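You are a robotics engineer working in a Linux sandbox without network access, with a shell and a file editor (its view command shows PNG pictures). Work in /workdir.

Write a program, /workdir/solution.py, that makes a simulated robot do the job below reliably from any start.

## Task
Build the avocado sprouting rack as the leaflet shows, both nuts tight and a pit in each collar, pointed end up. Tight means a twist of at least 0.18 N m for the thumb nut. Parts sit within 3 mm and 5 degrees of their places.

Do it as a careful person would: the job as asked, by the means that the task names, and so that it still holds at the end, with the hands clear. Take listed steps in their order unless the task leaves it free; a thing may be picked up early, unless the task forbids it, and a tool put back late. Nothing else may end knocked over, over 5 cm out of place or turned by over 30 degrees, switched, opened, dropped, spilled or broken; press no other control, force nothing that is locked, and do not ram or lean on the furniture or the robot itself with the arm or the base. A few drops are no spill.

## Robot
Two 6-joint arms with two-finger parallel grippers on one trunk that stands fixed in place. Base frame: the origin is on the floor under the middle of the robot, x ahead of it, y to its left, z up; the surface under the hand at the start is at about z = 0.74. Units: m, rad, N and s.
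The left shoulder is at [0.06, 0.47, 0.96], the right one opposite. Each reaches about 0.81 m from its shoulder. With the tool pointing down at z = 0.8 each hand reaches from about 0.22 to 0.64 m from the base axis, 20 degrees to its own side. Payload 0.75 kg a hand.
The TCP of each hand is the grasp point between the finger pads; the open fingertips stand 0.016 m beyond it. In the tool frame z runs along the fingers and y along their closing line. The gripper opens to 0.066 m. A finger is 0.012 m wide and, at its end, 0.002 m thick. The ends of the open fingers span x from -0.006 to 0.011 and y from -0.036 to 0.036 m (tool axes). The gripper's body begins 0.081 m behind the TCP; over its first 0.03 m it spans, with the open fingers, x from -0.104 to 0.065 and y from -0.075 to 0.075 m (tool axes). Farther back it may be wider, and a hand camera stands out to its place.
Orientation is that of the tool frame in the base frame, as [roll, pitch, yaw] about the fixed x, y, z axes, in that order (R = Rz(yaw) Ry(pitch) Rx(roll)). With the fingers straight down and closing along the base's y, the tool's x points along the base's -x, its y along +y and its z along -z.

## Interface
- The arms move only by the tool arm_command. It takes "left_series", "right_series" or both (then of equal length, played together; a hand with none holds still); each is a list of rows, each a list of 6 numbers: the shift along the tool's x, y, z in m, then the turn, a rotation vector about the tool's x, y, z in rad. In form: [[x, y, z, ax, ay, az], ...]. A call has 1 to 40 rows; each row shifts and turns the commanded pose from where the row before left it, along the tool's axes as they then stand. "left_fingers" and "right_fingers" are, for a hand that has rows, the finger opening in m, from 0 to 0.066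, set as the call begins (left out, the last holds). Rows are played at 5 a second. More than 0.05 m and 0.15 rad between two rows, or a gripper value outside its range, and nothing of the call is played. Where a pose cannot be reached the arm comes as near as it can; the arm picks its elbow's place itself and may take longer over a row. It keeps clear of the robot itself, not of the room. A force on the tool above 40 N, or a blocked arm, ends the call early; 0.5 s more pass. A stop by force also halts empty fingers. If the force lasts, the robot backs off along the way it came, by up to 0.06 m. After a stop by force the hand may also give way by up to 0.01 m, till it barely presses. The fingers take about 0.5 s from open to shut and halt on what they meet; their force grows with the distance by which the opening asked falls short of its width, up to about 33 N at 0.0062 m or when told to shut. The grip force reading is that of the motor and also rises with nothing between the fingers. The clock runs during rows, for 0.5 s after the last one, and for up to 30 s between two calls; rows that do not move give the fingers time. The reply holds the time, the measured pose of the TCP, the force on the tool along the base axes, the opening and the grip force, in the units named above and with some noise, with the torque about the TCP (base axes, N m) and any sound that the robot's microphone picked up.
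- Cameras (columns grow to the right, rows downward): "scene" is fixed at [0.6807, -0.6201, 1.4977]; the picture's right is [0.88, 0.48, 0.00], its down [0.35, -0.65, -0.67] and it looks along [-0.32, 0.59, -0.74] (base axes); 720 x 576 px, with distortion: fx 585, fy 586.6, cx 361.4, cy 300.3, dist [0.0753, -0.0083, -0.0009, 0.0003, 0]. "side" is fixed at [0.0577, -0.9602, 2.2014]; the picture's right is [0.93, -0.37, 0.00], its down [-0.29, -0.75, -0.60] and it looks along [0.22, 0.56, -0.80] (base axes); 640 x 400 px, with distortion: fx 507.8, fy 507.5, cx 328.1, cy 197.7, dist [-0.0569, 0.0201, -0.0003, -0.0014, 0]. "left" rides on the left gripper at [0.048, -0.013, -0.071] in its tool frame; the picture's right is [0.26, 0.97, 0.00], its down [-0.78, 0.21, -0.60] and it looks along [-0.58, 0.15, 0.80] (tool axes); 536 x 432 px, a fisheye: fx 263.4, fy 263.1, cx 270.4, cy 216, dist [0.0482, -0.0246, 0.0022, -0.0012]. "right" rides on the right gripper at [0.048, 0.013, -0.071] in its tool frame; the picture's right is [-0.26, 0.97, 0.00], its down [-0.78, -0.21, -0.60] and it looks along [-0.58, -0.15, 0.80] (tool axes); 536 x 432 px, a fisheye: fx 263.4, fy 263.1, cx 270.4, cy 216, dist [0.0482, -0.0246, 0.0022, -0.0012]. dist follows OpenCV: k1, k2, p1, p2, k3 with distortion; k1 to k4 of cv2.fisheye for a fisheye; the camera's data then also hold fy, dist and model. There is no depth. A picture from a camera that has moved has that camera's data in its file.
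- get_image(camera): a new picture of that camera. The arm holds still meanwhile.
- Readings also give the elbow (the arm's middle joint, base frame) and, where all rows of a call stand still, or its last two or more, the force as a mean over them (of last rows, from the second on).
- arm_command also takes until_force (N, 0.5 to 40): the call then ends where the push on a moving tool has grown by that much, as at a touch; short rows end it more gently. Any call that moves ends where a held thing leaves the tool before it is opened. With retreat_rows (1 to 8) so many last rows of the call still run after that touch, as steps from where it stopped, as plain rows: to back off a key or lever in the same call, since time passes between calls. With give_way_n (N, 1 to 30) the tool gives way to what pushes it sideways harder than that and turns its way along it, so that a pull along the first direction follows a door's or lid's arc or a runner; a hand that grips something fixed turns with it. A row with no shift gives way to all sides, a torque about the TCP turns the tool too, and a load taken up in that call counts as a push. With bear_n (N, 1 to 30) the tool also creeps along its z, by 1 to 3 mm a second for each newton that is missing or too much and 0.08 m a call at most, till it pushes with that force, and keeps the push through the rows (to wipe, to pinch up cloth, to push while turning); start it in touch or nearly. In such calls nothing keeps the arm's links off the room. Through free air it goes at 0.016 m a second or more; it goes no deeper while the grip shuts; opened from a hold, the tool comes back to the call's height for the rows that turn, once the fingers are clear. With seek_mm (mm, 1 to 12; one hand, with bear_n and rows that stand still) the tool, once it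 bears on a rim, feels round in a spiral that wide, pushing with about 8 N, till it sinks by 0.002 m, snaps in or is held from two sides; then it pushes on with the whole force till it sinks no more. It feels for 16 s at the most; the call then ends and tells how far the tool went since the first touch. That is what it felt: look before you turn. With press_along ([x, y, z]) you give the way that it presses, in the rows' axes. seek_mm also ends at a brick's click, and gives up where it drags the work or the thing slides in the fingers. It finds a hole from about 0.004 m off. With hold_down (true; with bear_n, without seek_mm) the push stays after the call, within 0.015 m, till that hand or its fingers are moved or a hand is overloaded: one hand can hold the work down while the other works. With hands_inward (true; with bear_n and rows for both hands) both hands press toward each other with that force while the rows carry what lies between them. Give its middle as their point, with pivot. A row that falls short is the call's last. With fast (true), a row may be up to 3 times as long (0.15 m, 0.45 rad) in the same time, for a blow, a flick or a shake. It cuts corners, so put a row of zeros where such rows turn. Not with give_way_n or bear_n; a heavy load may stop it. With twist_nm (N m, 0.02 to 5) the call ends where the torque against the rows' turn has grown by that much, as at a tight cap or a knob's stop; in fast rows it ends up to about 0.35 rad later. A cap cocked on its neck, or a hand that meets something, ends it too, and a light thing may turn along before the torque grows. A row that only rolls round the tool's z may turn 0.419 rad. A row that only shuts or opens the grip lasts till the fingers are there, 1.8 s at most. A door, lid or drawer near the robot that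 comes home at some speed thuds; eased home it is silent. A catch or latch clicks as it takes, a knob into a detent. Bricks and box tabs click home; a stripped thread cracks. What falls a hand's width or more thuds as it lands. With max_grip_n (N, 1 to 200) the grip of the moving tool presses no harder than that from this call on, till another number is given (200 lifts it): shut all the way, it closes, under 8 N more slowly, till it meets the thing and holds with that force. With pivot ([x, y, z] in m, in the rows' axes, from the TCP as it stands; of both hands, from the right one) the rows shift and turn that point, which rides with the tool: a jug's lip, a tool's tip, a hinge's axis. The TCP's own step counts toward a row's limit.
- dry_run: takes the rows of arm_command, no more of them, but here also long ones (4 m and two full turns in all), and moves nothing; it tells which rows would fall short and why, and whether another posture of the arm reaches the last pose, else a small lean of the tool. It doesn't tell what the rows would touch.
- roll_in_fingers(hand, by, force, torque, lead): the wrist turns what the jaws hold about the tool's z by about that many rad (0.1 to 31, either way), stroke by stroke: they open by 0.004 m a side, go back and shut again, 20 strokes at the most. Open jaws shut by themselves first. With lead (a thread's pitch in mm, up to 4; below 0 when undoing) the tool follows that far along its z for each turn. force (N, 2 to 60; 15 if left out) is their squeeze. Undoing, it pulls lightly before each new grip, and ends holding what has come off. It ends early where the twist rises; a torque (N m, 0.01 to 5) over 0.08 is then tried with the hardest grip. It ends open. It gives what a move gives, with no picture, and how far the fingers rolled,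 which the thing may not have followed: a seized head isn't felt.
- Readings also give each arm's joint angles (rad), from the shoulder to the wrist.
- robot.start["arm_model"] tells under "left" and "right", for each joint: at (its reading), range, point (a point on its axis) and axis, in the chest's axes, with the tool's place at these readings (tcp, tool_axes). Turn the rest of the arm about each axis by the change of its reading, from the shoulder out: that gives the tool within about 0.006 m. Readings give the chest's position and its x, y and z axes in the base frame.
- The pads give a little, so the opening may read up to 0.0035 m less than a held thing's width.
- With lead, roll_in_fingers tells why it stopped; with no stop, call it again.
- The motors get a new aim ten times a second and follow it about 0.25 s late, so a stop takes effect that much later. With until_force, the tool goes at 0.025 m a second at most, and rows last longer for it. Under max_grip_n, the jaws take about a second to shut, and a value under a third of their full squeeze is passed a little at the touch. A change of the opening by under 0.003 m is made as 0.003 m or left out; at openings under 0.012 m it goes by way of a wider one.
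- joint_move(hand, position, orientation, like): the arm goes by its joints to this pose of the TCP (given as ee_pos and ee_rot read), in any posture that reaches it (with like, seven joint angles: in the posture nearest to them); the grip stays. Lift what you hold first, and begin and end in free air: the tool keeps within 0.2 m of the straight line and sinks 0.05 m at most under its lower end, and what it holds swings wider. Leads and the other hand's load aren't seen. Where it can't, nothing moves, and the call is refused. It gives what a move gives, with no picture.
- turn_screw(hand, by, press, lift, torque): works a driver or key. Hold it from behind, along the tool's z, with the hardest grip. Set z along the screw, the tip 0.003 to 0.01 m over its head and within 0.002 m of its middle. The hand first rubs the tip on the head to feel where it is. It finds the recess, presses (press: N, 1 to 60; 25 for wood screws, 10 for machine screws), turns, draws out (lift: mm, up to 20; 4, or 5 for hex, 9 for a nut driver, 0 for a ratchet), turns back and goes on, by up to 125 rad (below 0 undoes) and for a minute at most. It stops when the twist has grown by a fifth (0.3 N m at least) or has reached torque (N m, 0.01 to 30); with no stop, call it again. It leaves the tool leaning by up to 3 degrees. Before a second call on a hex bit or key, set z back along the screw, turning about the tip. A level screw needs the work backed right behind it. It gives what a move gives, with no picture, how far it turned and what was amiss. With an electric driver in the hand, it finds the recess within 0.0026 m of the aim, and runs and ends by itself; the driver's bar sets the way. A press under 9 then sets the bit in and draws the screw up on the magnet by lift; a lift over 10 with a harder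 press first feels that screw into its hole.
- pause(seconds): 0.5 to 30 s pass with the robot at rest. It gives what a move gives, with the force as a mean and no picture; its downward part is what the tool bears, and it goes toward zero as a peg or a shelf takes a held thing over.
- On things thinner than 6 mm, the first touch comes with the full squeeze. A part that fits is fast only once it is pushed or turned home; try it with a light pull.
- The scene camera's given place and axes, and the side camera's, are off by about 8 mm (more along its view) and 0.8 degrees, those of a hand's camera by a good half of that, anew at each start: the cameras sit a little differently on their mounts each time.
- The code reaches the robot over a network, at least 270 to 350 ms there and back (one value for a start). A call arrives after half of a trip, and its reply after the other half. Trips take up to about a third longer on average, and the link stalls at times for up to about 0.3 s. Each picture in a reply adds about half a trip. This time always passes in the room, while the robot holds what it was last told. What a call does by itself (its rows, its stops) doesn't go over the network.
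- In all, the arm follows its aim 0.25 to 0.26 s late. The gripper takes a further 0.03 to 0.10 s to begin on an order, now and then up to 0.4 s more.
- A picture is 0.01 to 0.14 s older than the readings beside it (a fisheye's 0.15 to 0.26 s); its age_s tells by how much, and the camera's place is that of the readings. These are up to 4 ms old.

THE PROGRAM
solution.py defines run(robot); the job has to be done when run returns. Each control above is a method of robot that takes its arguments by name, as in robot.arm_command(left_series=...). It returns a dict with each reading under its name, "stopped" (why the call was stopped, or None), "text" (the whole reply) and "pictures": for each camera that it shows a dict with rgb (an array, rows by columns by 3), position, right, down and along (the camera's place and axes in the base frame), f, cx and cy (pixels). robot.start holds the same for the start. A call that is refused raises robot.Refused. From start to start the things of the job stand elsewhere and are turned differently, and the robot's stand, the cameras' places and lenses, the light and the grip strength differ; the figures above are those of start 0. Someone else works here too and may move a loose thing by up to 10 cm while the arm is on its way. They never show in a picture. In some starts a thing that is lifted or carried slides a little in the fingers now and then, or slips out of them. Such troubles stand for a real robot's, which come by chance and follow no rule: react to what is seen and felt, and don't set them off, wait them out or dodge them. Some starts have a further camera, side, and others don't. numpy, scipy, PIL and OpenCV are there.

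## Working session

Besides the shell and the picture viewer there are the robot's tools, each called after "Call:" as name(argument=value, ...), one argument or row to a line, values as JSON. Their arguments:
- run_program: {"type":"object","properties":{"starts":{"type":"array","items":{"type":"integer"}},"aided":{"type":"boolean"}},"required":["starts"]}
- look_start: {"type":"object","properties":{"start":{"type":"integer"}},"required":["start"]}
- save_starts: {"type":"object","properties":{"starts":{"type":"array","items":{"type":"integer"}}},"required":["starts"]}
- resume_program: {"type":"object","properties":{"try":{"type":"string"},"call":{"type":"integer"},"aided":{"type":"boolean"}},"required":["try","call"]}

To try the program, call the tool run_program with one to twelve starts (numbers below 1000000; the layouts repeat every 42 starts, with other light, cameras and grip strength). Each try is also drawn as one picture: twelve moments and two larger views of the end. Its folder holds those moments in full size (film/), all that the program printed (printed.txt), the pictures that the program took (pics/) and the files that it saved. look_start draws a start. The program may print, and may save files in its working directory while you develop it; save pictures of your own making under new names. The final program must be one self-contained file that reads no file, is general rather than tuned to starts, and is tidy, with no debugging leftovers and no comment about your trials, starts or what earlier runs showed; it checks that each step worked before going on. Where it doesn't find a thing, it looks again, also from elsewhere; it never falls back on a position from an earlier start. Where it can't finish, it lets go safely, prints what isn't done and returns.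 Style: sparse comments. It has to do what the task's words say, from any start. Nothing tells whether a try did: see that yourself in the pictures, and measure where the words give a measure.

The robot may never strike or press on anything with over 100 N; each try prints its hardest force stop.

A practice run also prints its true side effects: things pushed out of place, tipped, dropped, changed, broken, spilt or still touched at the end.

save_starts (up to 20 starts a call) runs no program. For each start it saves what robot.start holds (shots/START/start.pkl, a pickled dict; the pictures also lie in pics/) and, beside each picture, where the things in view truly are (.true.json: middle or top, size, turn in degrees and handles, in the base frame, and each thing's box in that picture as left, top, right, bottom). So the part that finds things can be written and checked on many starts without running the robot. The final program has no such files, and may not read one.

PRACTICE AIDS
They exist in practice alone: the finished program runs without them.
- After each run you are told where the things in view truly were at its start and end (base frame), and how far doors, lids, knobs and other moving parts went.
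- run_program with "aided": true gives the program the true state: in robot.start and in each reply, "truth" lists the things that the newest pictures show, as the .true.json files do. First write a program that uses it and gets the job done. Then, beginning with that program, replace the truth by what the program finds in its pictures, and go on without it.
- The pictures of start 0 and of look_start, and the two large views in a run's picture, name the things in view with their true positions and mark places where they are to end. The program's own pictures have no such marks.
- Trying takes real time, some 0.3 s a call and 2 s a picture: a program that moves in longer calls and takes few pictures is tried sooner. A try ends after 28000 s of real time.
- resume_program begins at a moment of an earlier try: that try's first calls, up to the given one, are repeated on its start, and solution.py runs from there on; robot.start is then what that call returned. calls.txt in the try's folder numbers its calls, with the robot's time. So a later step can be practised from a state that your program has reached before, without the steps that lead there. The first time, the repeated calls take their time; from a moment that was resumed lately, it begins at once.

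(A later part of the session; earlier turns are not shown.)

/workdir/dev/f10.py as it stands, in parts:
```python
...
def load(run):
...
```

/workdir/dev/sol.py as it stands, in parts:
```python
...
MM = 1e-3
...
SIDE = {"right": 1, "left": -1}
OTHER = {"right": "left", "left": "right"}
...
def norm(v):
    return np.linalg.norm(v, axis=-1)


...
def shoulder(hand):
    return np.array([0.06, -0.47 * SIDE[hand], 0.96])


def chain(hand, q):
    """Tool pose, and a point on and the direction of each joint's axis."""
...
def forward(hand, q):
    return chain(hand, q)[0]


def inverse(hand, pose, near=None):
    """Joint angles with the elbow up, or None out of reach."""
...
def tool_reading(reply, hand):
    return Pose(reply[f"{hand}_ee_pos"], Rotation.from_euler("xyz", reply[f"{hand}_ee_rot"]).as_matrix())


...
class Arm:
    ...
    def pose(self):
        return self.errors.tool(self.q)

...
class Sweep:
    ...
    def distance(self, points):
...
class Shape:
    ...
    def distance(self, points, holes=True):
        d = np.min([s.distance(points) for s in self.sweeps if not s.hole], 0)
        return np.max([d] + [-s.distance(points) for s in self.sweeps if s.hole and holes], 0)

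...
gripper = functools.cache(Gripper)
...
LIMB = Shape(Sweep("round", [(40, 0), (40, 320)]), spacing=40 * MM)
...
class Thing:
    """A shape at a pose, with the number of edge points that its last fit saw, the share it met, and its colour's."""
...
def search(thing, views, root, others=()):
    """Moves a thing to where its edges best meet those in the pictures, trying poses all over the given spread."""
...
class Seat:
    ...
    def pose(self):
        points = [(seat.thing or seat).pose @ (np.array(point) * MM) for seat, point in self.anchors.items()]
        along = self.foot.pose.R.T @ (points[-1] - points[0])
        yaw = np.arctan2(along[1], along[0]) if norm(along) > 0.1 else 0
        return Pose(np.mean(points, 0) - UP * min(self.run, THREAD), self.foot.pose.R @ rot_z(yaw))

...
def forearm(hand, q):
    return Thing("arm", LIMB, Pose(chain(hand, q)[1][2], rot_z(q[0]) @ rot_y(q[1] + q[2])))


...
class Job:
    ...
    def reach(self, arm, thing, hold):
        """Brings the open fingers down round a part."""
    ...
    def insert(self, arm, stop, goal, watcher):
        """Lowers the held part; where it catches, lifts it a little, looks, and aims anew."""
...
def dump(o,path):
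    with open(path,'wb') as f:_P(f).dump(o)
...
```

```bash
cd /workdir; cat > dev/g6.py <<'E'
import re,glob,sys
seen=set()
for f in sorted(glob.glob('/workdir/runs/0*_start*/calls.log')):
    for l in open(f):
        if 'approached' not in l: continue
        m=re.search(r'(left|right) hand out of reach.*?\)(?= (left_|right_|stops|$))',l.strip())
        if not m: print('??',l[-300:]);continue
        h=m.group(1);why=re.sub(r'[-\d.]+','#',m.group(0))
        k=(f,why)
        if k in seen: continue
        seen.add(k)
        g=lambda n:re.search(n+r': (\[.*?\])',l).group(1)
        print(f.split('/')[3],l.split('|')[0][:60],m.group(0)[len(h)+49:],g(h+'_ee_pos'),g(h+'_ee_rot'),g(h+'_joint angles'))
E
python3 dev/g6.py | cut -c1-400
```

```text
?? ht_torque: [0.02, 0.05, 0.02] right_grip_width: 0.0248 right_grip_force: 14.5 right_joint angles: [0.709, 0.171, 0.0, 2.25, 0.293, -0.035, -0.288] right hand out of reach, approached as far as the arm can: row 3 (row 3: the arm can't take that pose from this posture; short by 0.004 m and 0.017 rad)

?? _torque: [0.02, -0.06, -0.04] right_grip_width: 0.0248 right_grip_force: 15.2 right_joint angles: [0.71, 0.133, 0.0, 2.251, 0.499, -0.056, -0.501] right hand out of reach, approached as far as the arm can: row 3 (row 3: the arm can't take that pose from this posture; short by 0.004 m and 0.017 rad)

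?? ight_torque: [0.0, -0.01, -0.03] right_grip_width: 0.0248 right_grip_force: 14.8 right_joint angles: [0.709, 0.11, 0.0, 2.248, 0.543, -0.01, -0.536] right hand out of reach, approached as far as the arm can: row 2 (row 2: the arm can't take that pose from this posture; short by 0.006 m and 0.0 rad)

??  -2.1, -1.3] right_torque: [0.02, 0.0, -0.02] right_grip_width: 0.0659 right_grip_force: 0.0 right_joint angles: [1.122, 0.372, 0.0, 1.463, -0.288, 1.068, 1.045] right hand out of reach, approached as far as the arm can: row 38 (row 38: the arm would meet the other arm; short by 0.01 m and 0.0 rad)

??  -5.9, 0.1] right_torque: [0.26, -0.08, 0.18] right_grip_width: 0.0655 right_grip_force: 0.1 right_joint angles: [0.859, 0.314, 0.0, 1.646, 0.04, 0.524, -0.051] right hand out of reach, approached as far as the arm can: row 15 (row 15: the arm would meet the other arm; short by 0.005 m and 0.0 rad)

?? 8.3, 0.7] right_torque: [0.63, -0.17, -0.21] right_grip_width: 0.0659 right_grip_force: 0.0 right_joint angles: [0.766, 0.517, 0.0, 1.162, 0.108, 1.401, -1.342] right hand out of reach, approached as far as the arm can: row 25 (row 25: the arm would meet the other arm; short by 0.012 m and 0.0 rad)

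?? .7, -0.3] right_torque: [0.02, -0.01, -0.01] right_grip_width: 0.0659 right_grip_force: 0.1 right_joint angles: [1.089, 0.319, 0.0, 1.548, -0.195, 0.935, 0.639] right hand out of reach, approached as far as the arm can: row 35 (row 35: the arm would meet the other arm; short by 0.012 m and 0.0 rad)

??  -3.4, -0.7] right_torque: [0.1, -0.15, -0.01] right_grip_width: 0.0659 right_grip_force: 0.0 right_joint angles: [0.77, 0.307, 0.0, 1.648, 0.44, 0.621, -0.738] right hand out of reach, approached as far as the arm can: row 13 (row 13: the arm would meet the other arm; short by 0.016 m and 0.0 rad)

?? 3.0, -0.6] right_torque: [0.04, -0.03, -0.01] right_grip_width: 0.0659 right_grip_force: 0.2 right_joint angles: [0.766, 0.567, 0.0, 1.073, 0.11, 1.468, -1.691] right hand out of reach, approached as far as the arm can: row 24 (row 24: the arm would meet the other arm; short by 0.008 m and 0.0 rad)

029_start1 961 arm_command {'left_series': 26, 'left_fingers': 0.066}  can: row 25 (row 25: the arm would meet the other arm; short by 0.022 m and 0.0 rad) [0.3497, 0.0221, 0.9505] [-3.12, 0.335, 2.641] [1.056, 0.442, 0.0, 1.353, -0.18, 1.056, 0.616]
?? 1.7, -2.9, -0.7] right_torque: [0.0, 0.01, 0.0] right_grip_width: 0.066 right_grip_force: 0.1 right_joint angles: [1.044, 0.368, 0.0, 1.464, -0.112, 1.005, 0.623] right hand out of reach, approached as far as the arm can: row 4 (row 4: the arm would meet the other arm; short by 0.021 m and 0.0 rad)

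?? -10.0, 0.7] right_torque: [0.51, -0.13, 0.25] right_grip_width: 0.0656 right_grip_force: 0.0 right_joint angles: [0.944, 0.471, 0.0, 1.379, -0.363, 0.737, 0.73] right hand out of reach, approached as far as the arm can: row 18 (row 18: the arm would meet the other arm; short by 0.009 m and 0.0 rad)

?? right_grip_width: 0.0659 right_grip_force: 0.2 right_joint angles: [1.124, 0.623, 0.0, 1.042, -0.365, 1.368, 1.506] right hand out of reach, approached as far as the arm can: row 22 (row 22: the arm would meet the other arm; short by 0.012 m and 0.0 rad) the left wrist leant on something, up to 8 N

?? right_grip_width: 0.0659 right_grip_force: 0.1 right_joint angles: [0.784, 0.464, 0.0, 1.241, 0.042, 1.374, -0.878] right hand out of reach, approached as far as the arm can: row 28 (row 28: the arm would meet the other arm; short by 0.023 m and 0.0 rad) the left wrist leant on something, up to 8 N

?? 5.8, -2.3] right_torque: [-0.01, -0.09, 0.03] right_grip_width: 0.0659 right_grip_force: 0.1 right_joint angles: [1.129, 0.639, 0.0, 1.014, -0.36, 1.421, 1.264] right hand out of reach, approached as far as the arm can: row 19 (row 19: the arm would meet the other arm; short by 0.006 m and 0.0 rad)

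?? -6.7, 1.5] right_torque: [0.47, -0.41, 0.27] right_grip_width: 0.0659 right_grip_force: 0.1 right_joint angles: [1.122, 0.405, 0.0, 1.396, -0.323, 1.166, 0.958] right hand out of reach, approached as far as the arm can: row 29 (row 29: the arm would meet the other arm; short by 0.022 m and 0.0 rad)

?? -1.8, -1.0] right_torque: [0.04, -0.02, 0.0] right_grip_width: 0.0659 right_grip_force: 0.0 right_joint angles: [0.757, 0.265, 0.0, 1.712, 0.412, 0.674, -0.812] right hand out of reach, approached as far as the arm can: row 12 (row 12: the arm would meet the other arm; short by 0.005 m and 0.0 rad)

??  -2.6, 0.3] right_torque: [-0.01, 0.06, 0.06] right_grip_width: 0.0659 right_grip_force: 0.0 right_joint angles: [0.773, 0.501, 0.0, 1.199, 0.026, 1.422, -1.396] right hand out of reach, approached as far as the arm can: row 16 (row 16: the arm would meet the other arm; short by 0.02 m and 0.0 rad)

?? 3.0, -0.9] right_torque: [0.03, 0.02, -0.04] right_grip_width: 0.0659 right_grip_force: 0.1 right_joint angles: [1.131, 0.325, 0.0, 1.541, -0.374, 1.089, 1.005] right hand out of reach, approached as far as the arm can: row 28 (row 28: the arm would meet the other arm; short by 0.008 m and 0.0 rad)

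029_start9 411 arm_command {'left_series': 29, 'left_fingers': 0.066}  can: row 27 (row 27: the arm would meet the other arm; short by 0.012 m and 0.0 rad) [0.4026, 0.1342, 0.9642] [-3.133, 0.131, 1.15] [0.723, 0.421, 0.0, 1.309, 0.129, 1.384, -1.293]
?? .4, -0.4] right_torque: [0.13, -0.05, -0.07] right_grip_width: 0.0655 right_grip_force: 0.1 right_joint angles: [0.785, 0.531, 0.0, 1.152, -0.003, 1.464, -1.33] right hand out of reach, approached as far as the arm can: row 16 (row 16: the arm would meet the other arm; short by 0.009 m and 0.0 rad)

?? 1.9, 0.0] right_torque: [-0.01, -0.05, 0.02] right_grip_width: 0.066 right_grip_force: 0.1 right_joint angles: [0.878, 0.251, 0.0, 1.754, -0.058, 0.546, -0.035] right hand out of reach, approached as far as the arm can: row 18 (row 18: the arm would meet the other arm; short by 0.007 m and 0.0 rad)

?? 2.9, -1.1] right_torque: [0.03, -0.06, -0.01] right_grip_width: 0.066 right_grip_force: 0.2 right_joint angles: [1.141, 0.377, 0.0, 1.464, -0.393, 1.131, 1.058] right hand out of reach, approached as far as the arm can: row 21 (row 21: the arm would meet the other arm; short by 0.012 m and 0.0 rad)

?? -11.4, -2.3] right_torque: [0.64, -0.24, 0.2] right_grip_width: 0.066 right_grip_force: 0.0 right_joint angles: [1.154, 0.428, 0.0, 1.452, -0.436, 1.272, 1.417] right hand out of reach, approached as far as the arm can: row 33 (row 33: the arm would meet the other arm; short by 0.023 m and 0.0 rad)

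?? -3.4, -0.6] right_torque: [0.02, -0.02, -0.01] right_grip_width: 0.066 right_grip_force: 0.1 right_joint angles: [0.988, 0.372, 0.0, 1.435, -0.087, 1.34, 2.091] right hand out of reach, approached as far as the arm can: row 25 (row 25: the arm would meet the other arm; short by 0.025 m and 0.0 rad)

?? , -2.7, -1.1] right_torque: [0.02, -0.04, 0.01] right_grip_width: 0.066 right_grip_force: 0.1 right_joint angles: [0.979, 0.449, 0.0, 1.318, -0.087, 1.401, 1.747] right hand out of reach, approached as far as the arm can: row 6 (row 6: the arm would meet the other arm; short by 0.003 m and 0.0 rad)

?? 4.3, -1.1] right_torque: [0.02, -0.04, -0.03] right_grip_width: 0.066 right_grip_force: 0.1 right_joint angles: [1.161, 0.518, 0.0, 1.243, -0.435, 1.326, 1.396] right hand out of reach, approached as far as the arm can: row 28 (row 28: the arm would meet the other arm; short by 0.018 m and 0.0 rad)

030_start17 1167 arm_command {'left_series': 25}  can: row 4 (row 4: joint 5 at its end (1 is at the shoulder); short by 0.005 m and 0.0 rad) [0.1839, 0.2505, 1.35] [3.138, 0.452, 1.995] [1.012, -0.115, 0.0, 0.602, 0.07, 2.204, -0.082]
?? ] right_grip_width: 0.0659 right_grip_force: 0.0 right_joint angles: [0.826, 0.417, 0.0, 1.461, 0.091, 0.639, -0.073] right hand out of reach, approached as far as the arm can: row 2 (row 2: the arm would meet the other arm; short by 0.015 m and 0.0 rad) the left wrist leant on something, up to 6 N

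?? , -3.8, -0.4] right_torque: [0.04, 0.0, -0.02] right_grip_width: 0.0659 right_grip_force: 0.0 right_joint angles: [1.08, 0.48, 0.0, 1.283, -0.236, 1.173, 0.979] right hand out of reach, approached as far as the arm can: row 30 (row 30: the arm would meet the other arm; short by 0.024 m and 0.0 rad)

?? ght_torque: [0.01, -0.04, -0.03] right_grip_width: 0.021 right_grip_force: 0.0 right_joint angles: [-0.126, 0.501, 0.0, 1.573, -0.337, 0.581, -3.063] right hand out of reach, approached as far as the arm can: row 15 (row 15: joint 6 at its end (1 is at the shoulder); short by 0.011 m and 0.017 rad)

?? 7, -4.2, 0.3] right_torque: [0.06, -0.58, 0.22] right_grip_width: 0.0656 right_grip_force: 0.3 right_joint angles: [1.004, 0.384, 0.0, 1.438, 0.019, 1.365, 1.367] right hand out of reach, approached as far as the arm can: row 3 (row 3: the arm would meet the other arm; short by 0.024 m and 0.0 rad)

?? 8.0, -1.4] right_torque: [0.45, -0.25, 0.41] right_grip_width: 0.0659 right_grip_force: 0.0 right_joint angles: [0.946, 0.497, 0.0, 1.353, -0.302, 0.775, 0.525] right hand out of reach, approached as far as the arm can: row 21 (row 21: the arm would meet the other arm; short by 0.009 m and 0.0 rad)

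??  1.3] right_torque: [-0.03, -0.01, 0.02] right_grip_width: 0.0659 right_grip_force: 0.0 right_joint angles: [1.302, 0.454, 0.0, 1.944, -1.157, 0.571, -1.326] right hand out of reach, approached as far as the arm can: row 26 (row 26: the arm would meet the robot's body; short by 0.019 m and 0.0 rad)

?? 0.3, 0.9] right_torque: [-0.02, -0.04, 0.01] right_grip_width: 0.05 right_grip_force: 0.0 right_joint angles: [1.302, 0.457, 0.0, 1.944, -1.157, 0.571, -1.326] right hand out of reach, approached as far as the arm can: row 1 (row 1: the arm would meet the robot's body; short by 0.005 m and 0.0 rad)

?? 0.7, 1.4] right_torque: [-0.02, -0.04, 0.03] right_grip_width: 0.05 right_grip_force: 0.1 right_joint angles: [1.302, 0.457, 0.0, 1.946, -1.157, 0.571, -1.326] right hand out of reach, approached as far as the arm can: row 1 (row 1: the arm would meet the robot's body; short by 0.026 m and 0.0 rad)

?? 0.5, 0.8] right_torque: [-0.03, -0.01, 0.01] right_grip_width: 0.05 right_grip_force: 0.1 right_joint angles: [1.302, 0.457, 0.0, 1.946, -1.157, 0.571, -1.326] right hand out of reach, approached as far as the arm can: row 1 (row 1: the arm would meet the robot's body; short by 0.027 m and 0.0 rad)

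?? , -0.5] right_torque: [-0.08, -0.05, 0.03] right_grip_width: 0.05 right_grip_force: 0.1 right_joint angles: [1.302, 0.457, 0.0, 1.946, -1.157, 0.571, -1.326] right hand out of reach, approached as far as the arm can: row 1 (row 1: the arm would meet the robot's body; short by 0.027 m and 0.017 rad)

?? .9, 0.5, 0.9] right_torque: [-0.02, 0.0, 0.0] right_grip_width: 0.05 right_grip_force: 0.0 right_joint angles: [1.293, 0.478, 0.0, 1.902, -1.182, 0.588, -1.304] right hand out of reach, approached as far as the arm can: row 1 (row 1: the arm would meet the robot's body; short by 0.01 m and 0.0 rad)

?? .3, 1.6] right_torque: [-0.04, -0.01, 0.0] right_grip_width: 0.05 right_grip_force: 0.1 right_joint angles: [1.293, 0.478, 0.0, 1.904, -1.183, 0.588, -1.302] right hand out of reach, approached as far as the arm can: row 1 (row 1: the arm would meet the robot's body; short by 0.025 m and 0.017 rad)

?? .8, 0.3] right_torque: [-0.04, -0.03, 0.0] right_grip_width: 0.05 right_grip_force: 0.1 right_joint angles: [1.293, 0.478, 0.0, 1.904, -1.183, 0.588, -1.302] right hand out of reach, approached as far as the arm can: row 1 (row 1: the arm would meet the robot's body; short by 0.027 m and 0.035 rad)

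?? , 2.1] right_torque: [-0.05, -0.03, -0.01] right_grip_width: 0.05 right_grip_force: 0.1 right_joint angles: [1.293, 0.478, 0.0, 1.904, -1.183, 0.588, -1.302] right hand out of reach, approached as far as the arm can: row 1 (row 1: the arm would meet the robot's body; short by 0.028 m and 0.035 rad)

?? , 0.2, 0.8] right_torque: [0.0, -0.03, 0.0] right_grip_width: 0.05 right_grip_force: 0.0 right_joint angles: [1.293, 0.478, 0.0, 1.904, -1.183, 0.588, -1.302] right hand out of reach, approached as far as the arm can: row 1 (row 1: the arm would meet the robot's body; short by 0.03 m and 0.052 rad)

?? .3, 1.7] right_torque: [-0.02, 0.07, -0.01] right_grip_width: 0.0489 right_grip_force: 0.0 right_joint angles: [1.361, 0.585, 0.0, 1.911, -1.367, 0.735, 1.997] right hand out of reach, approached as far as the arm can: row 2 (row 2: the arm would meet the robot's body; short by 0.005 m and 0.0 rad)

?? .8, 1.5] right_torque: [-0.02, 0.07, -0.01] right_grip_width: 0.0489 right_grip_force: 0.1 right_joint angles: [1.361, 0.586, 0.0, 1.911, -1.368, 0.735, 1.997] right hand out of reach, approached as far as the arm can: row 1 (row 1: the arm would meet the robot's body; short by 0.005 m and 0.0 rad)

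?? .3, 1.9] right_torque: [-0.03, 0.07, -0.01] right_grip_width: 0.0489 right_grip_force: 0.0 right_joint angles: [1.361, 0.586, 0.0, 1.911, -1.368, 0.735, 1.997] right hand out of reach, approached as far as the arm can: row 1 (row 1: the arm would meet the robot's body; short by 0.005 m and 0.0 rad)

?? .1, 1.3] right_torque: [-0.06, 0.11, -0.02] right_grip_width: 0.0489 right_grip_force: 0.0 right_joint angles: [1.361, 0.586, 0.0, 1.911, -1.368, 0.735, 1.997] right hand out of reach, approached as far as the arm can: row 1 (row 1: the arm would meet the robot's body; short by 0.005 m and 0.0 rad)

??  -0.3, 2.2] right_torque: [0.0, 0.09, -0.08] right_grip_width: 0.0489 right_grip_force: 0.1 right_joint angles: [1.353, 0.635, 0.0, 1.894, -1.421, 0.73, 2.072] right hand out of reach, approached as far as the arm can: row 1 (row 1: the arm would meet the robot's body; short by 0.008 m and 0.0 rad)

?? 3, 1.6] right_torque: [-0.01, 0.09, -0.04] right_grip_width: 0.0489 right_grip_force: 0.0 right_joint angles: [1.353, 0.637, 0.0, 1.894, -1.421, 0.73, 2.073] right hand out of reach, approached as far as the arm can: row 1 (row 1: the arm would meet the robot's body; short by 0.011 m and 0.017 rad)

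?? 0.2, 1.2] right_torque: [-0.01, 0.1, -0.08] right_grip_width: 0.0489 right_grip_force: 0.1 right_joint angles: [1.353, 0.637, 0.0, 1.894, -1.421, 0.73, 2.073] right hand out of reach, approached as far as the arm can: row 1 (row 1: the arm would meet the robot's body; short by 0.01 m and 0.017 rad)

?? 0.8, 1.8] right_torque: [0.0, 0.12, -0.07] right_grip_width: 0.0489 right_grip_force: 0.0 right_joint angles: [1.353, 0.637, 0.0, 1.894, -1.421, 0.73, 2.073] right hand out of reach, approached as far as the arm can: row 1 (row 1: the arm would meet the robot's body; short by 0.011 m and 0.017 rad)

?? 8, 1.5] right_torque: [-0.02, 0.11, -0.06] right_grip_width: 0.0489 right_grip_force: 0.1 right_joint angles: [1.353, 0.637, 0.0, 1.894, -1.421, 0.73, 2.073] right hand out of reach, approached as far as the arm can: row 1 (row 1: the arm would meet the robot's body; short by 0.011 m and 0.017 rad)

?? .8, 1.1] right_torque: [0.02, -0.04, -0.01] right_grip_width: 0.0659 right_grip_force: 0.1 right_joint angles: [1.4, 0.506, 0.0, 1.965, -1.433, 0.789, 2.047] right hand out of reach, approached as far as the arm can: row 38 (row 38: the arm would meet the robot's body; short by 0.009 m and 0.0 rad)

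?? 2.5, 4.9] right_torque: [-0.05, 0.42, 0.09] right_grip_width: 0.0489 right_grip_force: 0.0 right_joint angles: [1.384, 0.675, 0.0, 1.873, -1.002, 1.199, 2.419] right hand out of reach, approached as far as the arm can: row 2 (row 2: the arm would meet the robot's body; short by 0.007 m and 0.0 rad)

?? 3.3, 5.0] right_torque: [-0.02, 0.43, 0.14] right_grip_width: 0.0489 right_grip_force: 0.1 right_joint angles: [1.384, 0.677, 0.0, 1.871, -1.004, 1.199, 2.419] right hand out of reach, approached as far as the arm can: row 1 (row 1: the arm would meet the robot's body; short by 0.012 m and 0.0 rad)

??  -2.5, 4.8] right_torque: [0.0, 0.39, 0.17] right_grip_width: 0.0489 right_grip_force: 0.2 right_joint angles: [1.384, 0.677, 0.0, 1.871, -1.004, 1.199, 2.419] right hand out of reach, approached as far as the arm can: row 1 (row 1: the arm would meet the robot's body; short by 0.013 m and 0.0 rad)

?? 3.5, 4.3] right_torque: [-0.01, 0.34, 0.18] right_grip_width: 0.0489 right_grip_force: 0.0 right_joint angles: [1.384, 0.677, 0.0, 1.871, -1.004, 1.197, 2.419] right hand out of reach, approached as far as the arm can: row 1 (row 1: the arm would meet the robot's body; short by 0.013 m and 0.0 rad)

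?? 2.0, 4.4] right_torque: [-0.06, 0.36, 0.15] right_grip_width: 0.0489 right_grip_force: 0.1 right_joint angles: [1.384, 0.677, 0.0, 1.871, -1.004, 1.197, 2.419] right hand out of reach, approached as far as the arm can: row 1 (row 1: the arm would meet the robot's body; short by 0.014 m and 0.0 rad)

??  -1.5, 3.8] right_torque: [0.0, 0.29, 0.16] right_grip_width: 0.0489 right_grip_force: 0.1 right_joint angles: [1.384, 0.677, 0.0, 1.871, -1.004, 1.197, 2.419] right hand out of reach, approached as far as the arm can: row 1 (row 1: the arm would meet the robot's body; short by 0.013 m and 0.0 rad)

?? , 0.6] right_torque: [-0.02, 0.01, -0.03] right_grip_width: 0.0659 right_grip_force: 0.1 right_joint angles: [1.346, 0.452, 0.0, 1.944, -0.913, 1.086, -0.93] right hand out of reach, approached as far as the arm can: row 25 (row 25: the arm would meet the robot's body; short by 0.017 m and 0.0 rad)

?? 0.4, 0.2] right_torque: [0.02, 0.04, 0.05] right_grip_width: 0.0489 right_grip_force: 0.1 right_joint angles: [1.346, 0.457, 0.0, 1.946, -0.915, 1.091, -0.927] right hand out of reach, approached as far as the arm can: row 1 (row 1: the arm would meet the robot's body; short by 0.008 m and 0.0 rad)

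??  1.1] right_torque: [-0.04, 0.03, -0.01] right_grip_width: 0.0489 right_grip_force: 0.1 right_joint angles: [1.346, 0.457, 0.0, 1.946, -0.915, 1.093, -0.927] right hand out of reach, approached as far as the arm can: row 1 (row 1: the arm would meet the robot's body; short by 0.035 m and 0.017 rad)

?? 8, 1.5] right_torque: [0.03, 0.02, 0.01] right_grip_width: 0.0489 right_grip_force: 0.1 right_joint angles: [1.346, 0.457, 0.0, 1.946, -0.915, 1.093, -0.925] right hand out of reach, approached as far as the arm can: row 1 (row 1: the arm would meet the robot's body; short by 0.035 m and 0.017 rad)

?? , 0.7] right_torque: [-0.02, 0.05, 0.02] right_grip_width: 0.0489 right_grip_force: 0.2 right_joint angles: [1.346, 0.457, 0.0, 1.946, -0.915, 1.093, -0.925] right hand out of reach, approached as far as the arm can: row 1 (row 1: the arm would meet the robot's body; short by 0.036 m and 0.017 rad)

?? 3, 0.7, 1.1] right_torque: [-0.06, 0.0, 0.0] right_grip_width: 0.0489 right_grip_force: 0.1 right_joint angles: [1.34, 0.471, 0.0, 1.913, -0.918, 1.114, -0.93] right hand out of reach, approached as far as the arm can: row 2 (row 2: the arm would meet the robot's body; short by 0.019 m and 0.0 rad)

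??  0.0, 1.0] right_torque: [-0.04, 0.04, 0.0] right_grip_width: 0.0489 right_grip_force: 0.1 right_joint angles: [1.34, 0.471, 0.0, 1.913, -0.92, 1.114, -0.93] right hand out of reach, approached as far as the arm can: row 1 (row 1: the arm would meet the robot's body; short by 0.026 m and 0.017 rad)

?? .9, 1.2] right_torque: [-0.03, 0.01, 0.04] right_grip_width: 0.0489 right_grip_force: 0.1 right_joint angles: [1.342, 0.471, 0.0, 1.913, -0.92, 1.114, -0.93] right hand out of reach, approached as far as the arm can: row 1 (row 1: the arm would meet the robot's body; short by 0.029 m and 0.017 rad)

?? -0.9, 0.5] right_torque: [-0.07, 0.0, 0.01] right_grip_width: 0.0489 right_grip_force: 0.0 right_joint angles: [1.342, 0.473, 0.0, 1.915, -0.92, 1.114, -0.93] right hand out of reach, approached as far as the arm can: row 1 (row 1: the arm would meet the robot's body; short by 0.03 m and 0.017 rad)

?? 9, 1.2] right_torque: [-0.06, 0.05, -0.03] right_grip_width: 0.0489 right_grip_force: 0.1 right_joint angles: [1.342, 0.473, 0.0, 1.915, -0.92, 1.114, -0.93] right hand out of reach, approached as far as the arm can: row 1 (row 1: the arm would meet the robot's body; short by 0.031 m and 0.035 rad)

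?? -0.3] right_torque: [-0.02, 0.06, -0.03] right_grip_width: 0.0435 right_grip_force: 13.5 right_joint angles: [0.997, -0.218, 0.0, 2.857, -1.196, 0.831, -0.571] right hand out of reach, approached as far as the arm can: row 4 (row 4: the arm would meet the robot's body; short by 0.015 m and 0.0 rad)

??  -0.8] right_torque: [0.05, 0.02, 0.0] right_grip_width: 0.0435 right_grip_force: 13.8 right_joint angles: [0.997, -0.218, 0.0, 2.857, -1.192, 0.829, -0.572] right hand out of reach, approached as far as the arm can: row 1 (row 1: the arm would meet the robot's body; short by 0.028 m and 0.035 rad)

?? 0.5] right_torque: [0.03, 0.01, -0.02] right_grip_width: 0.0435 right_grip_force: 14.3 right_joint angles: [0.997, -0.218, 0.0, 2.857, -1.192, 0.829, -0.572] right hand out of reach, approached as far as the arm can: row 1 (row 1: the arm would meet the robot's body; short by 0.028 m and 0.035 rad)

??  -0.6] right_torque: [0.03, 0.03, 0.01] right_grip_width: 0.0435 right_grip_force: 14.6 right_joint angles: [0.997, -0.218, 0.0, 2.857, -1.192, 0.829, -0.572] right hand out of reach, approached as far as the arm can: row 1 (row 1: the arm would meet the robot's body; short by 0.029 m and 0.07 rad)

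??  -0.5] right_torque: [0.0, 0.04, -0.01] right_grip_width: 0.0435 right_grip_force: 14.1 right_joint angles: [0.997, -0.218, 0.0, 2.861, -1.19, 0.829, -0.572] right hand out of reach, approached as far as the arm can: row 1 (row 1: the arm would meet the robot's body; short by 0.028 m and 0.087 rad)

??  -1.6] right_torque: [0.03, 0.05, 0.05] right_grip_width: 0.0435 right_grip_force: 14.2 right_joint angles: [0.997, -0.218, 0.0, 2.861, -1.19, 0.829, -0.572] right hand out of reach, approached as far as the arm can: row 1 (row 1: the arm would meet the robot's body; short by 0.026 m and 0.087 rad)

?? -1.5] right_torque: [0.01, 0.06, -0.01] right_grip_width: 0.0435 right_grip_force: 14.2 right_joint angles: [0.997, -0.218, 0.0, 2.862, -1.19, 0.829, -0.572] right hand out of reach, approached as far as the arm can: row 1 (row 1: the arm would meet the robot's body; short by 0.028 m and 0.105 rad)

?? .5] right_torque: [0.01, 0.0, -0.01] right_grip_width: 0.0435 right_grip_force: 14.2 right_joint angles: [1.148, -0.138, 0.0, 2.808, -1.175, 0.695, -0.574] right hand out of reach, approached as far as the arm can: row 15 (row 15: the arm would meet the robot's body; short by 0.014 m and 0.052 rad)

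??  1.6] right_torque: [0.0, -0.1, 0.1] right_grip_width: 0.0435 right_grip_force: 14.5 right_joint angles: [1.581, -0.407, 0.0, 2.684, -0.468, 1.405, -1.388] right hand out of reach, approached as far as the arm can: row 11 (row 11: the arm would meet the robot's body; short by 0.003 m and 0.017 rad)

?? 9] right_torque: [0.06, 0.02, -0.04] right_grip_width: 0.0587 right_grip_force: 0.1 right_joint angles: [1.761, -0.241, 0.0, 1.95, -0.291, 2.183, -2.21] right hand out of reach, approached as far as the arm can: row 1 (row 1: joint 5 at its end (1 is at the shoulder); short by 0.01 m and 0.035 rad)

??  right_torque: [0.05, -0.02, -0.02] right_grip_width: 0.0657 right_grip_force: 0.1 right_joint angles: [1.763, -0.234, 0.0, 1.944, -0.293, 2.19, -2.213] right hand out of reach, approached as far as the arm can: row 1 (row 1: joint 5 at its end (1 is at the shoulder); short by 0.01 m and 0.017 rad)
```

```bash
cd /workdir; cat > dev/g6.py <<'E'
import re,glob,sys
sys.path.insert(0,'/workdir/dev')
from sol import *
seen=[]
def rd(l,h):
    g=lambda n:eval(re.search(n+r': (\[.*?\])',l).group(1))
    r={f'{h}_ee_pos':g(h+'_ee_pos'),f'{h}_ee_rot':g(h+'_ee_rot')};a=g(h+'_joint angles');s=SIDE[h]
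    rough=np.array([s*a[0],a[1],a[3],s*a[4],a[5],s*a[6]]);q=inverse(h,tool_reading(r,h),rough)
    return rough if q is None else q
out=[]
for f in sorted(glob.glob('/workdir/runs/0*_start*/calls.log')):
    for l in open(f):
        m=re.search(r'(left|right) hand out of reach.*would meet the (robot|other)',l)
        if not m: continue
        h=m.group(1);q=rd(l,h)
        if any(norm(q-s)<.12 for s in seen): continue
        seen.append(q);out.append((m.group(2),h,q,rd(l,OTHER[h])))
        if m.group(2)=='robot':
            t,p,a=chain(h,q);print(f.split('/')[3],h,'q',q.round(2),'wrist',(p[3]/MM).round(),'tcp',(t.p/MM).round(),'x',t.R[:,0].round(2),'elbow',(p[2]/MM).round())
import pickle;pickle.dump(out,open('/workdir/tmp/blocked.pkl','wb'))
for k,h,q,o in out:
    if k!='other': continue
    limbs=[Thing('hand',gripper(66),forward(OTHER[h],o)),forearm(OTHER[h],o)]
    g=gripper(66);at=forward(h,q)@g.points;fa=forearm(h,q).pose@LIMB.points
    print(h,[round(t.distance(p).min()/MM) for t in limbs for p in (at,fa)],end='; ')
E
cd dev; python3 g6.py | cut -c1-1500
```

```text
032_start18 right q [ 1.3   0.45  1.94 -1.15  0.57 -1.33] wrist [163. -95. 983.] tcp [280. -43. 829.] x [0.69 0.33 0.64] elbow [ 109. -291. 1203.]
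032_start18 right q [ 1.36  0.58  1.91 -1.37  0.73  2.  ] wrist [142. -83. 937.] tcp [284. -44. 803.] x [-0.58 -0.38 -0.72] elbow [ 105. -259. 1177.]
032_start18 right q [ 1.4   0.5   1.97 -1.43  0.79  2.05] wrist [125. -92. 959.] tcp [276. -44. 836.] x [-0.51 -0.37 -0.77] elbow [  94. -275. 1194.]
032_start18 right q [ 1.39  0.67  1.87 -1.    1.2   2.42] wrist [134. -75. 908.] tcp [ 281. -146.  792.] x [-0.57  0.16 -0.81] elbow [ 103. -240. 1157.]
032_start18 right q [ 1.34  0.45  1.95 -0.91  1.08 -0.93] wrist [147. -92. 983.] tcp [ 279. -139.  841.] x [ 0.69 -0.18  0.7 ] elbow [ 101. -290. 1204.]
032_start6 right q [ 1.   -0.22  2.86 -1.2   0.83 -0.57] wrist [ 135. -355. 1003.] tcp [ 259. -414.  859.] x [ 0.59 -0.43  0.69] elbow [  56. -476. 1266.]
032_start6 right q [ 1.15 -0.14  2.81 -1.17  0.69 -0.57] wrist [ 123. -329.  998.] tcp [ 241. -355.  839.] x [ 0.73 -0.35  0.59] elbow [  67. -454. 1265.]
032_start6 right q [ 1.58 -0.41  2.69 -0.47  1.4  -1.39] wrist [  58. -306. 1064.] tcp [ 148. -394.  909.] x [0.89 0.14 0.43] elbow [  61. -534. 1259.]
right [0, 79, 9, 85]; right [0, 86, 14, 98]; right [0, 49, 20, 72]; right [0, 88, 14, 92]; right [0, 93, 28, 113]; right [0, 28, 29, 59]; left [0, 84, 21, 105]; left [0, 55, 22, 75]; left [14, 78, 22, 87]; right [0, 85, 15, 97]; right [0, 78, 23, 93]; right [1, 49, 21, 69]; right [4, 78, 20, 82]; right [0, 49, 7, 64]; right [0, 65, 17, 98]; right [0, 90, 30, 116]; right [0, 84, 2, 91]; left [0, 95, 43, 116]; left [0, 34, 15, 50]; left [0, 80, -2, 90]; left [0, 27, 40, 91]; left [0, 22, 38, 69]; left [0, 0, 103, 120]; right [0, 36, 9, 80]; right [0, 106, 24, 124]; right [0, 52, 45, 72]; right [0, 29, 61, 78]; right [0, 13, 44, 67]; right [0, 0, 65, 98]; right [0, 102, 28, 103]; right [0, 67, 2, 81]; right [0, 25, 15, 49]; right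 [0, 56, 40, 77]; 
```

View /workdir/start0/pics/000_scene.png

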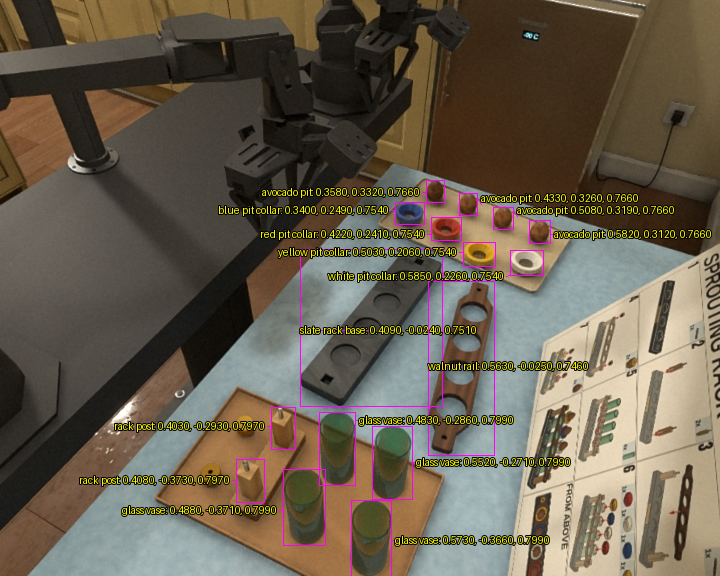

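```bash
cd /workdir/dev; cat > g7.py <<'E'
from sol import *
import json,pickle
c=json.load(open('/workdir/start0/pics/000_scene.json'));print({k:c[k] for k in c if k in('position',)})
R=np.array([c['right'],c['down'],c['along']]).T;P=np.array(c['position'])
def ray(u,v):
    x=cv2.undistortPoints(np.float32([[[u,v]]]),np.array([[c['f'],0,c['cx']],[0,c['fy'],c['cy']],[0,0,1]]),np.array(c['dist']))[0,0]
    return R@[*x,1]
d=ray(92,160);print('pole at y=0',P+d*(-P[1]/d[1]))
for z in (.86,.88,.89,.9):
    print(z,[((P+ray(*p)*(z-P[2])/ray(*p)[2])[:2]/MM).round() for p in ((60,395),(200,275),(411,100),(170,35),(0,165))])
for k,h,q,o in pickle.load(open('/workdir/tmp/blocked.pkl','rb')):
    if k=='robot':
        at=forward(h,q)@gripper(50).points
        print([round(norm(np.maximum(at[:,[0,2]]-[x0,z0],0)).min()/MM) for x0,z0 in ((.12,.88),(.14,.88),(.16,.88),(.14,.86),(.16,.86),(.18,.86),(.16,.84))])
E
python3 g7.py
```

```text
{'position': [0.6807, -0.6201, 1.4977]}
pole at y=0 [-0.2553  0.      0.8161]
0.86 [array([ 147., -433.]), array([ 164., -181.]), array([227., 440.]), array([-409.,  428.]), array([-321., -131.])]
0.88 [array([ 164., -439.]), array([ 180., -195.]), array([241., 406.]), array([-375.,  395.]), array([-290., -146.])]
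0.89 [array([ 172., -442.]), array([ 189., -202.]), array([249., 390.]), array([-358.,  379.]), array([-274., -154.])]
0.9 [array([ 181., -445.]), array([ 197., -209.]), array([256., 373.]), array([-341.,  362.]), array([-258., -162.])]
[0, 0, 0, 0, 0, 0, 0]
[1, 0, 0, 1, 0, 0, 2]
[6, 0, 0, 13, 0, 0, 1]
[0, 0, 0, 0, 0, 0, 0]
[0, 0, 0, 0, 0, 0, 0]
[0, 0, 0, 0, 0, 0, 13]
[0, 0, 0, 0, 0, 0, 9]
[21, 12, 4, 29, 24, 24, 44]
```

```bash
cd /workdir/dev; cat >> g7.py <<'E'
print()
for z in (.70,.72,.74,.76,.78,.8):
    print(z,[((P+ray(*p)*(z-P[2])/ray(*p)[2])[:2]/MM).round() for p in ((60,395),(200,275),(411,100),(170,35),(92,160))])
for k,h,q,o in pickle.load(open('/workdir/tmp/blocked.pkl','rb')):
    if k=='robot':
        at=forward(h,q)@gripper(50).points;s=shoulder(h)
        print('xmin',(at[at[:,0].argmin()]/MM).round(),'zmin',(at[at[:,2].argmin()]/MM).round(),'to column',round(norm((at-s)[:,:2]).min()/MM),'to axis',round(norm(at[:,:2]).min()/MM),'wrist-shoulder',round(norm(chain(h,q)[1][3]-s)/MM))
E
python3 g7.py | tail -15
```

```text
0.7 [array([  13., -386.]), array([ 35., -71.]), array([113., 705.]), array([-683.,  691.]), array([-415.,  106.])]
0.72 [array([  30., -392.]), array([ 51., -85.]), array([128., 672.]), array([-649.,  658.]), array([-387.,   87.])]
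0.74 [array([  47., -398.]), array([ 67., -99.]), array([142., 639.]), array([-615.,  625.]), array([-360.,   69.])]
0.76 [array([  64., -404.]), array([  83., -113.]), array([156., 606.]), array([-580.,  593.]), array([-332.,   51.])]
0.78 [array([  80., -409.]), array([  99., -126.]), array([170., 573.]), array([-546.,  560.]), array([-305.,   33.])]
0.8 [array([  97., -415.]), array([ 116., -140.]), array([185., 539.]), array([-512.,  527.]), array([-277.,   15.])]
xmin [ 86. -82. 988.] zmin [277. -15. 816.] to column 314 to axis 119 wrist-shoulder 389
xmin [ 66. -68. 928.] zmin [280. -20. 782.] to column 323 to axis 95 wrist-shoulder 396
xmin [ 50. -79. 944.] zmin [272. -20. 816.] to column 311 to axis 93 wrist-shoulder 384
xmin [ 59. -93. 902.] zmin [ 298. -125.  774.] to column 309 to axis 90 wrist-shoulder 405
xmin [  73. -116.  986.] zmin [ 297. -117.  828.] to column 307 to axis 104 wrist-shoulder 389
xmin [  57. -360. 1001.] zmin [ 255. -441.  844.] to column 87 to axis 302 wrist-shoulder 144
xmin [  48. -350. 1002.] zmin [ 240. -381.  822.] to column 103 to axis 278 wrist-shoulder 159
xmin [  -9. -373.  984.] zmin [ 156. -377.  884.] to column 47 to axis 249 wrist-shoulder 195
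```

View /workdir/start0/pics/000_side.png

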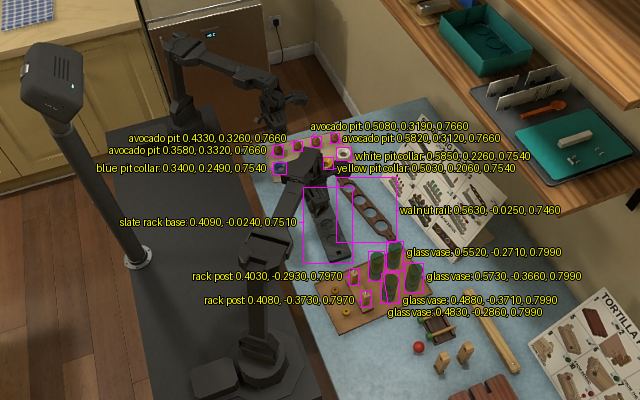

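```bash
cd /workdir; cat dev/g4.py; python3 dev/g4.py 032 | cut -c1-330 | head -30
```

```text
import re,glob,sys
for f in sorted(sum((glob.glob(f'/workdir/runs/{r}_*/out.txt') for r in sys.argv[1:]),[])):
    C={int(l.split()[0]):l for l in open(f.replace('out.txt','calls.log'))}
    L=open(f).read().split('\n');rows=[];cur=None
    for l in L:
        if l.startswith('tighten'): cur=[l.split()[2][0]+l.split()[4]];rows.append(cur);stop='';k=0
        if l.startswith('--- check'): cur=None
        if cur is None: continue
        if 'shut' in l: g=float(l.split()[2]);stop=''
        if 'torque grew' in l and '[#' in l: stop='T'+re.search(r'row (\d+)',l)[1]
        if 'left the tool' in l and '[#' in l: stop='S'+re.search(r'row (\d+)',l)[1]
        if m:=re.match(r'\s+stroke (\w+) (\w+) \[.*?, .*?, (.*?)\] \[.*?\] \[(.*?)\]',l):
            k+=1;o=max(abs(float(x)) for x in m[4].split())
            if m[1]=='True' or stop or len(cur)>1: cur.append(f"{k}{'H' if m[1]=='True' else 'l'}{g:.0f}{stop}:{m[3]}"+(f'({o:.0f}mm)' if o>3 else ''))
    print(f.split('/')[-2][1:].replace('_start','/'),' | '.join(' '.join(r[:9]) for r in rows[:3]))
32/10 l0 9l14T17:-0.1(4mm) 10H29T5:0.06 | r0 9l13T8:-0.07(3mm) 10H29T9:-0.07
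32/12 l20 20l12T4:-0.04 21H33T17:0.07 | r0 9l12T12:-0.03 10H33T12:-0.14
32/13 l0 9l14T9:-0.02 10H24:0.27 | r0 9l13S15:0.02(20mm) 10l13T6:-0.08 11H24:0.22(3mm) 12l14T2:-0.03 13H24T4:-0.09
32/14 l0 9l13T9:-0.1 10H22:0.23 11l13S10:0.0(6mm) 12l14S6:-0.01(7mm) 13l14S6:0.03(9mm) 14H22S21:0.0(11mm) 15H22S4:-0.02(8mm) | l0 | l0 1H22S22:0.02(12mm) 2H22S24:0.05(12mm) 3H22S9:-0.01(10mm) 4H22S4:-0.01(8mm)
32/16 l0 9l15T8:-0.23 10H26:0.24 11l15T2:-0.12 12H26T4:-0.11 | r0 9l15T9:-0.26 10H26T8:-0.14
32/18 l0 9l13T8:-0.04 10H21:0.21 11l13T2:-0.12 12H21:0.21(4mm) 13l14T2:-0.11 14H21T4:-0.03 | r0 9l12T8:-0.05 10H21:0.1(4mm) 11l13S10:-0.06(9mm) 12l13S7:0.03(10mm) 13l12T2:-0.12 14H22:0.24(4mm) 15H21T8:-0.01
32/2 l0 9l13T7:-0.16 10H32T14:-0.04 | r0 9l13T8:-0.03 10H33T14:-0.05
32/4 l0 9l13T10:-0.06(4mm) 10H33T22:-0.02 | r0 9l13T9:-0.07 10H33:0.27 11l13T2:-0.08 12H33T3:-0.09
32/5 l0 9l12T9:-0.1 10H33T11:-0.09 | r0 9l13T8:-0.23(3mm) 10H33T5:-0.24
32/6 l0 9l14T11:-0.1 10H24T9:0.0 | r0 9l13T10:-0.14 10H25T16:-0.1
32/8 l25 19l12T3:-0.06 20H33T12:0.07(4mm) | r0 9l12T7:-0.23 10H34T12:-0.3
32/9 l0 9l14T9:-0.09(3mm) 10H32T6:0.02 | r0 9l16T8:-0.1 10H32:0.26(7mm) 11l16:0.07(4mm) 12l16T2:-0.12 13H32T3:-0.2
```

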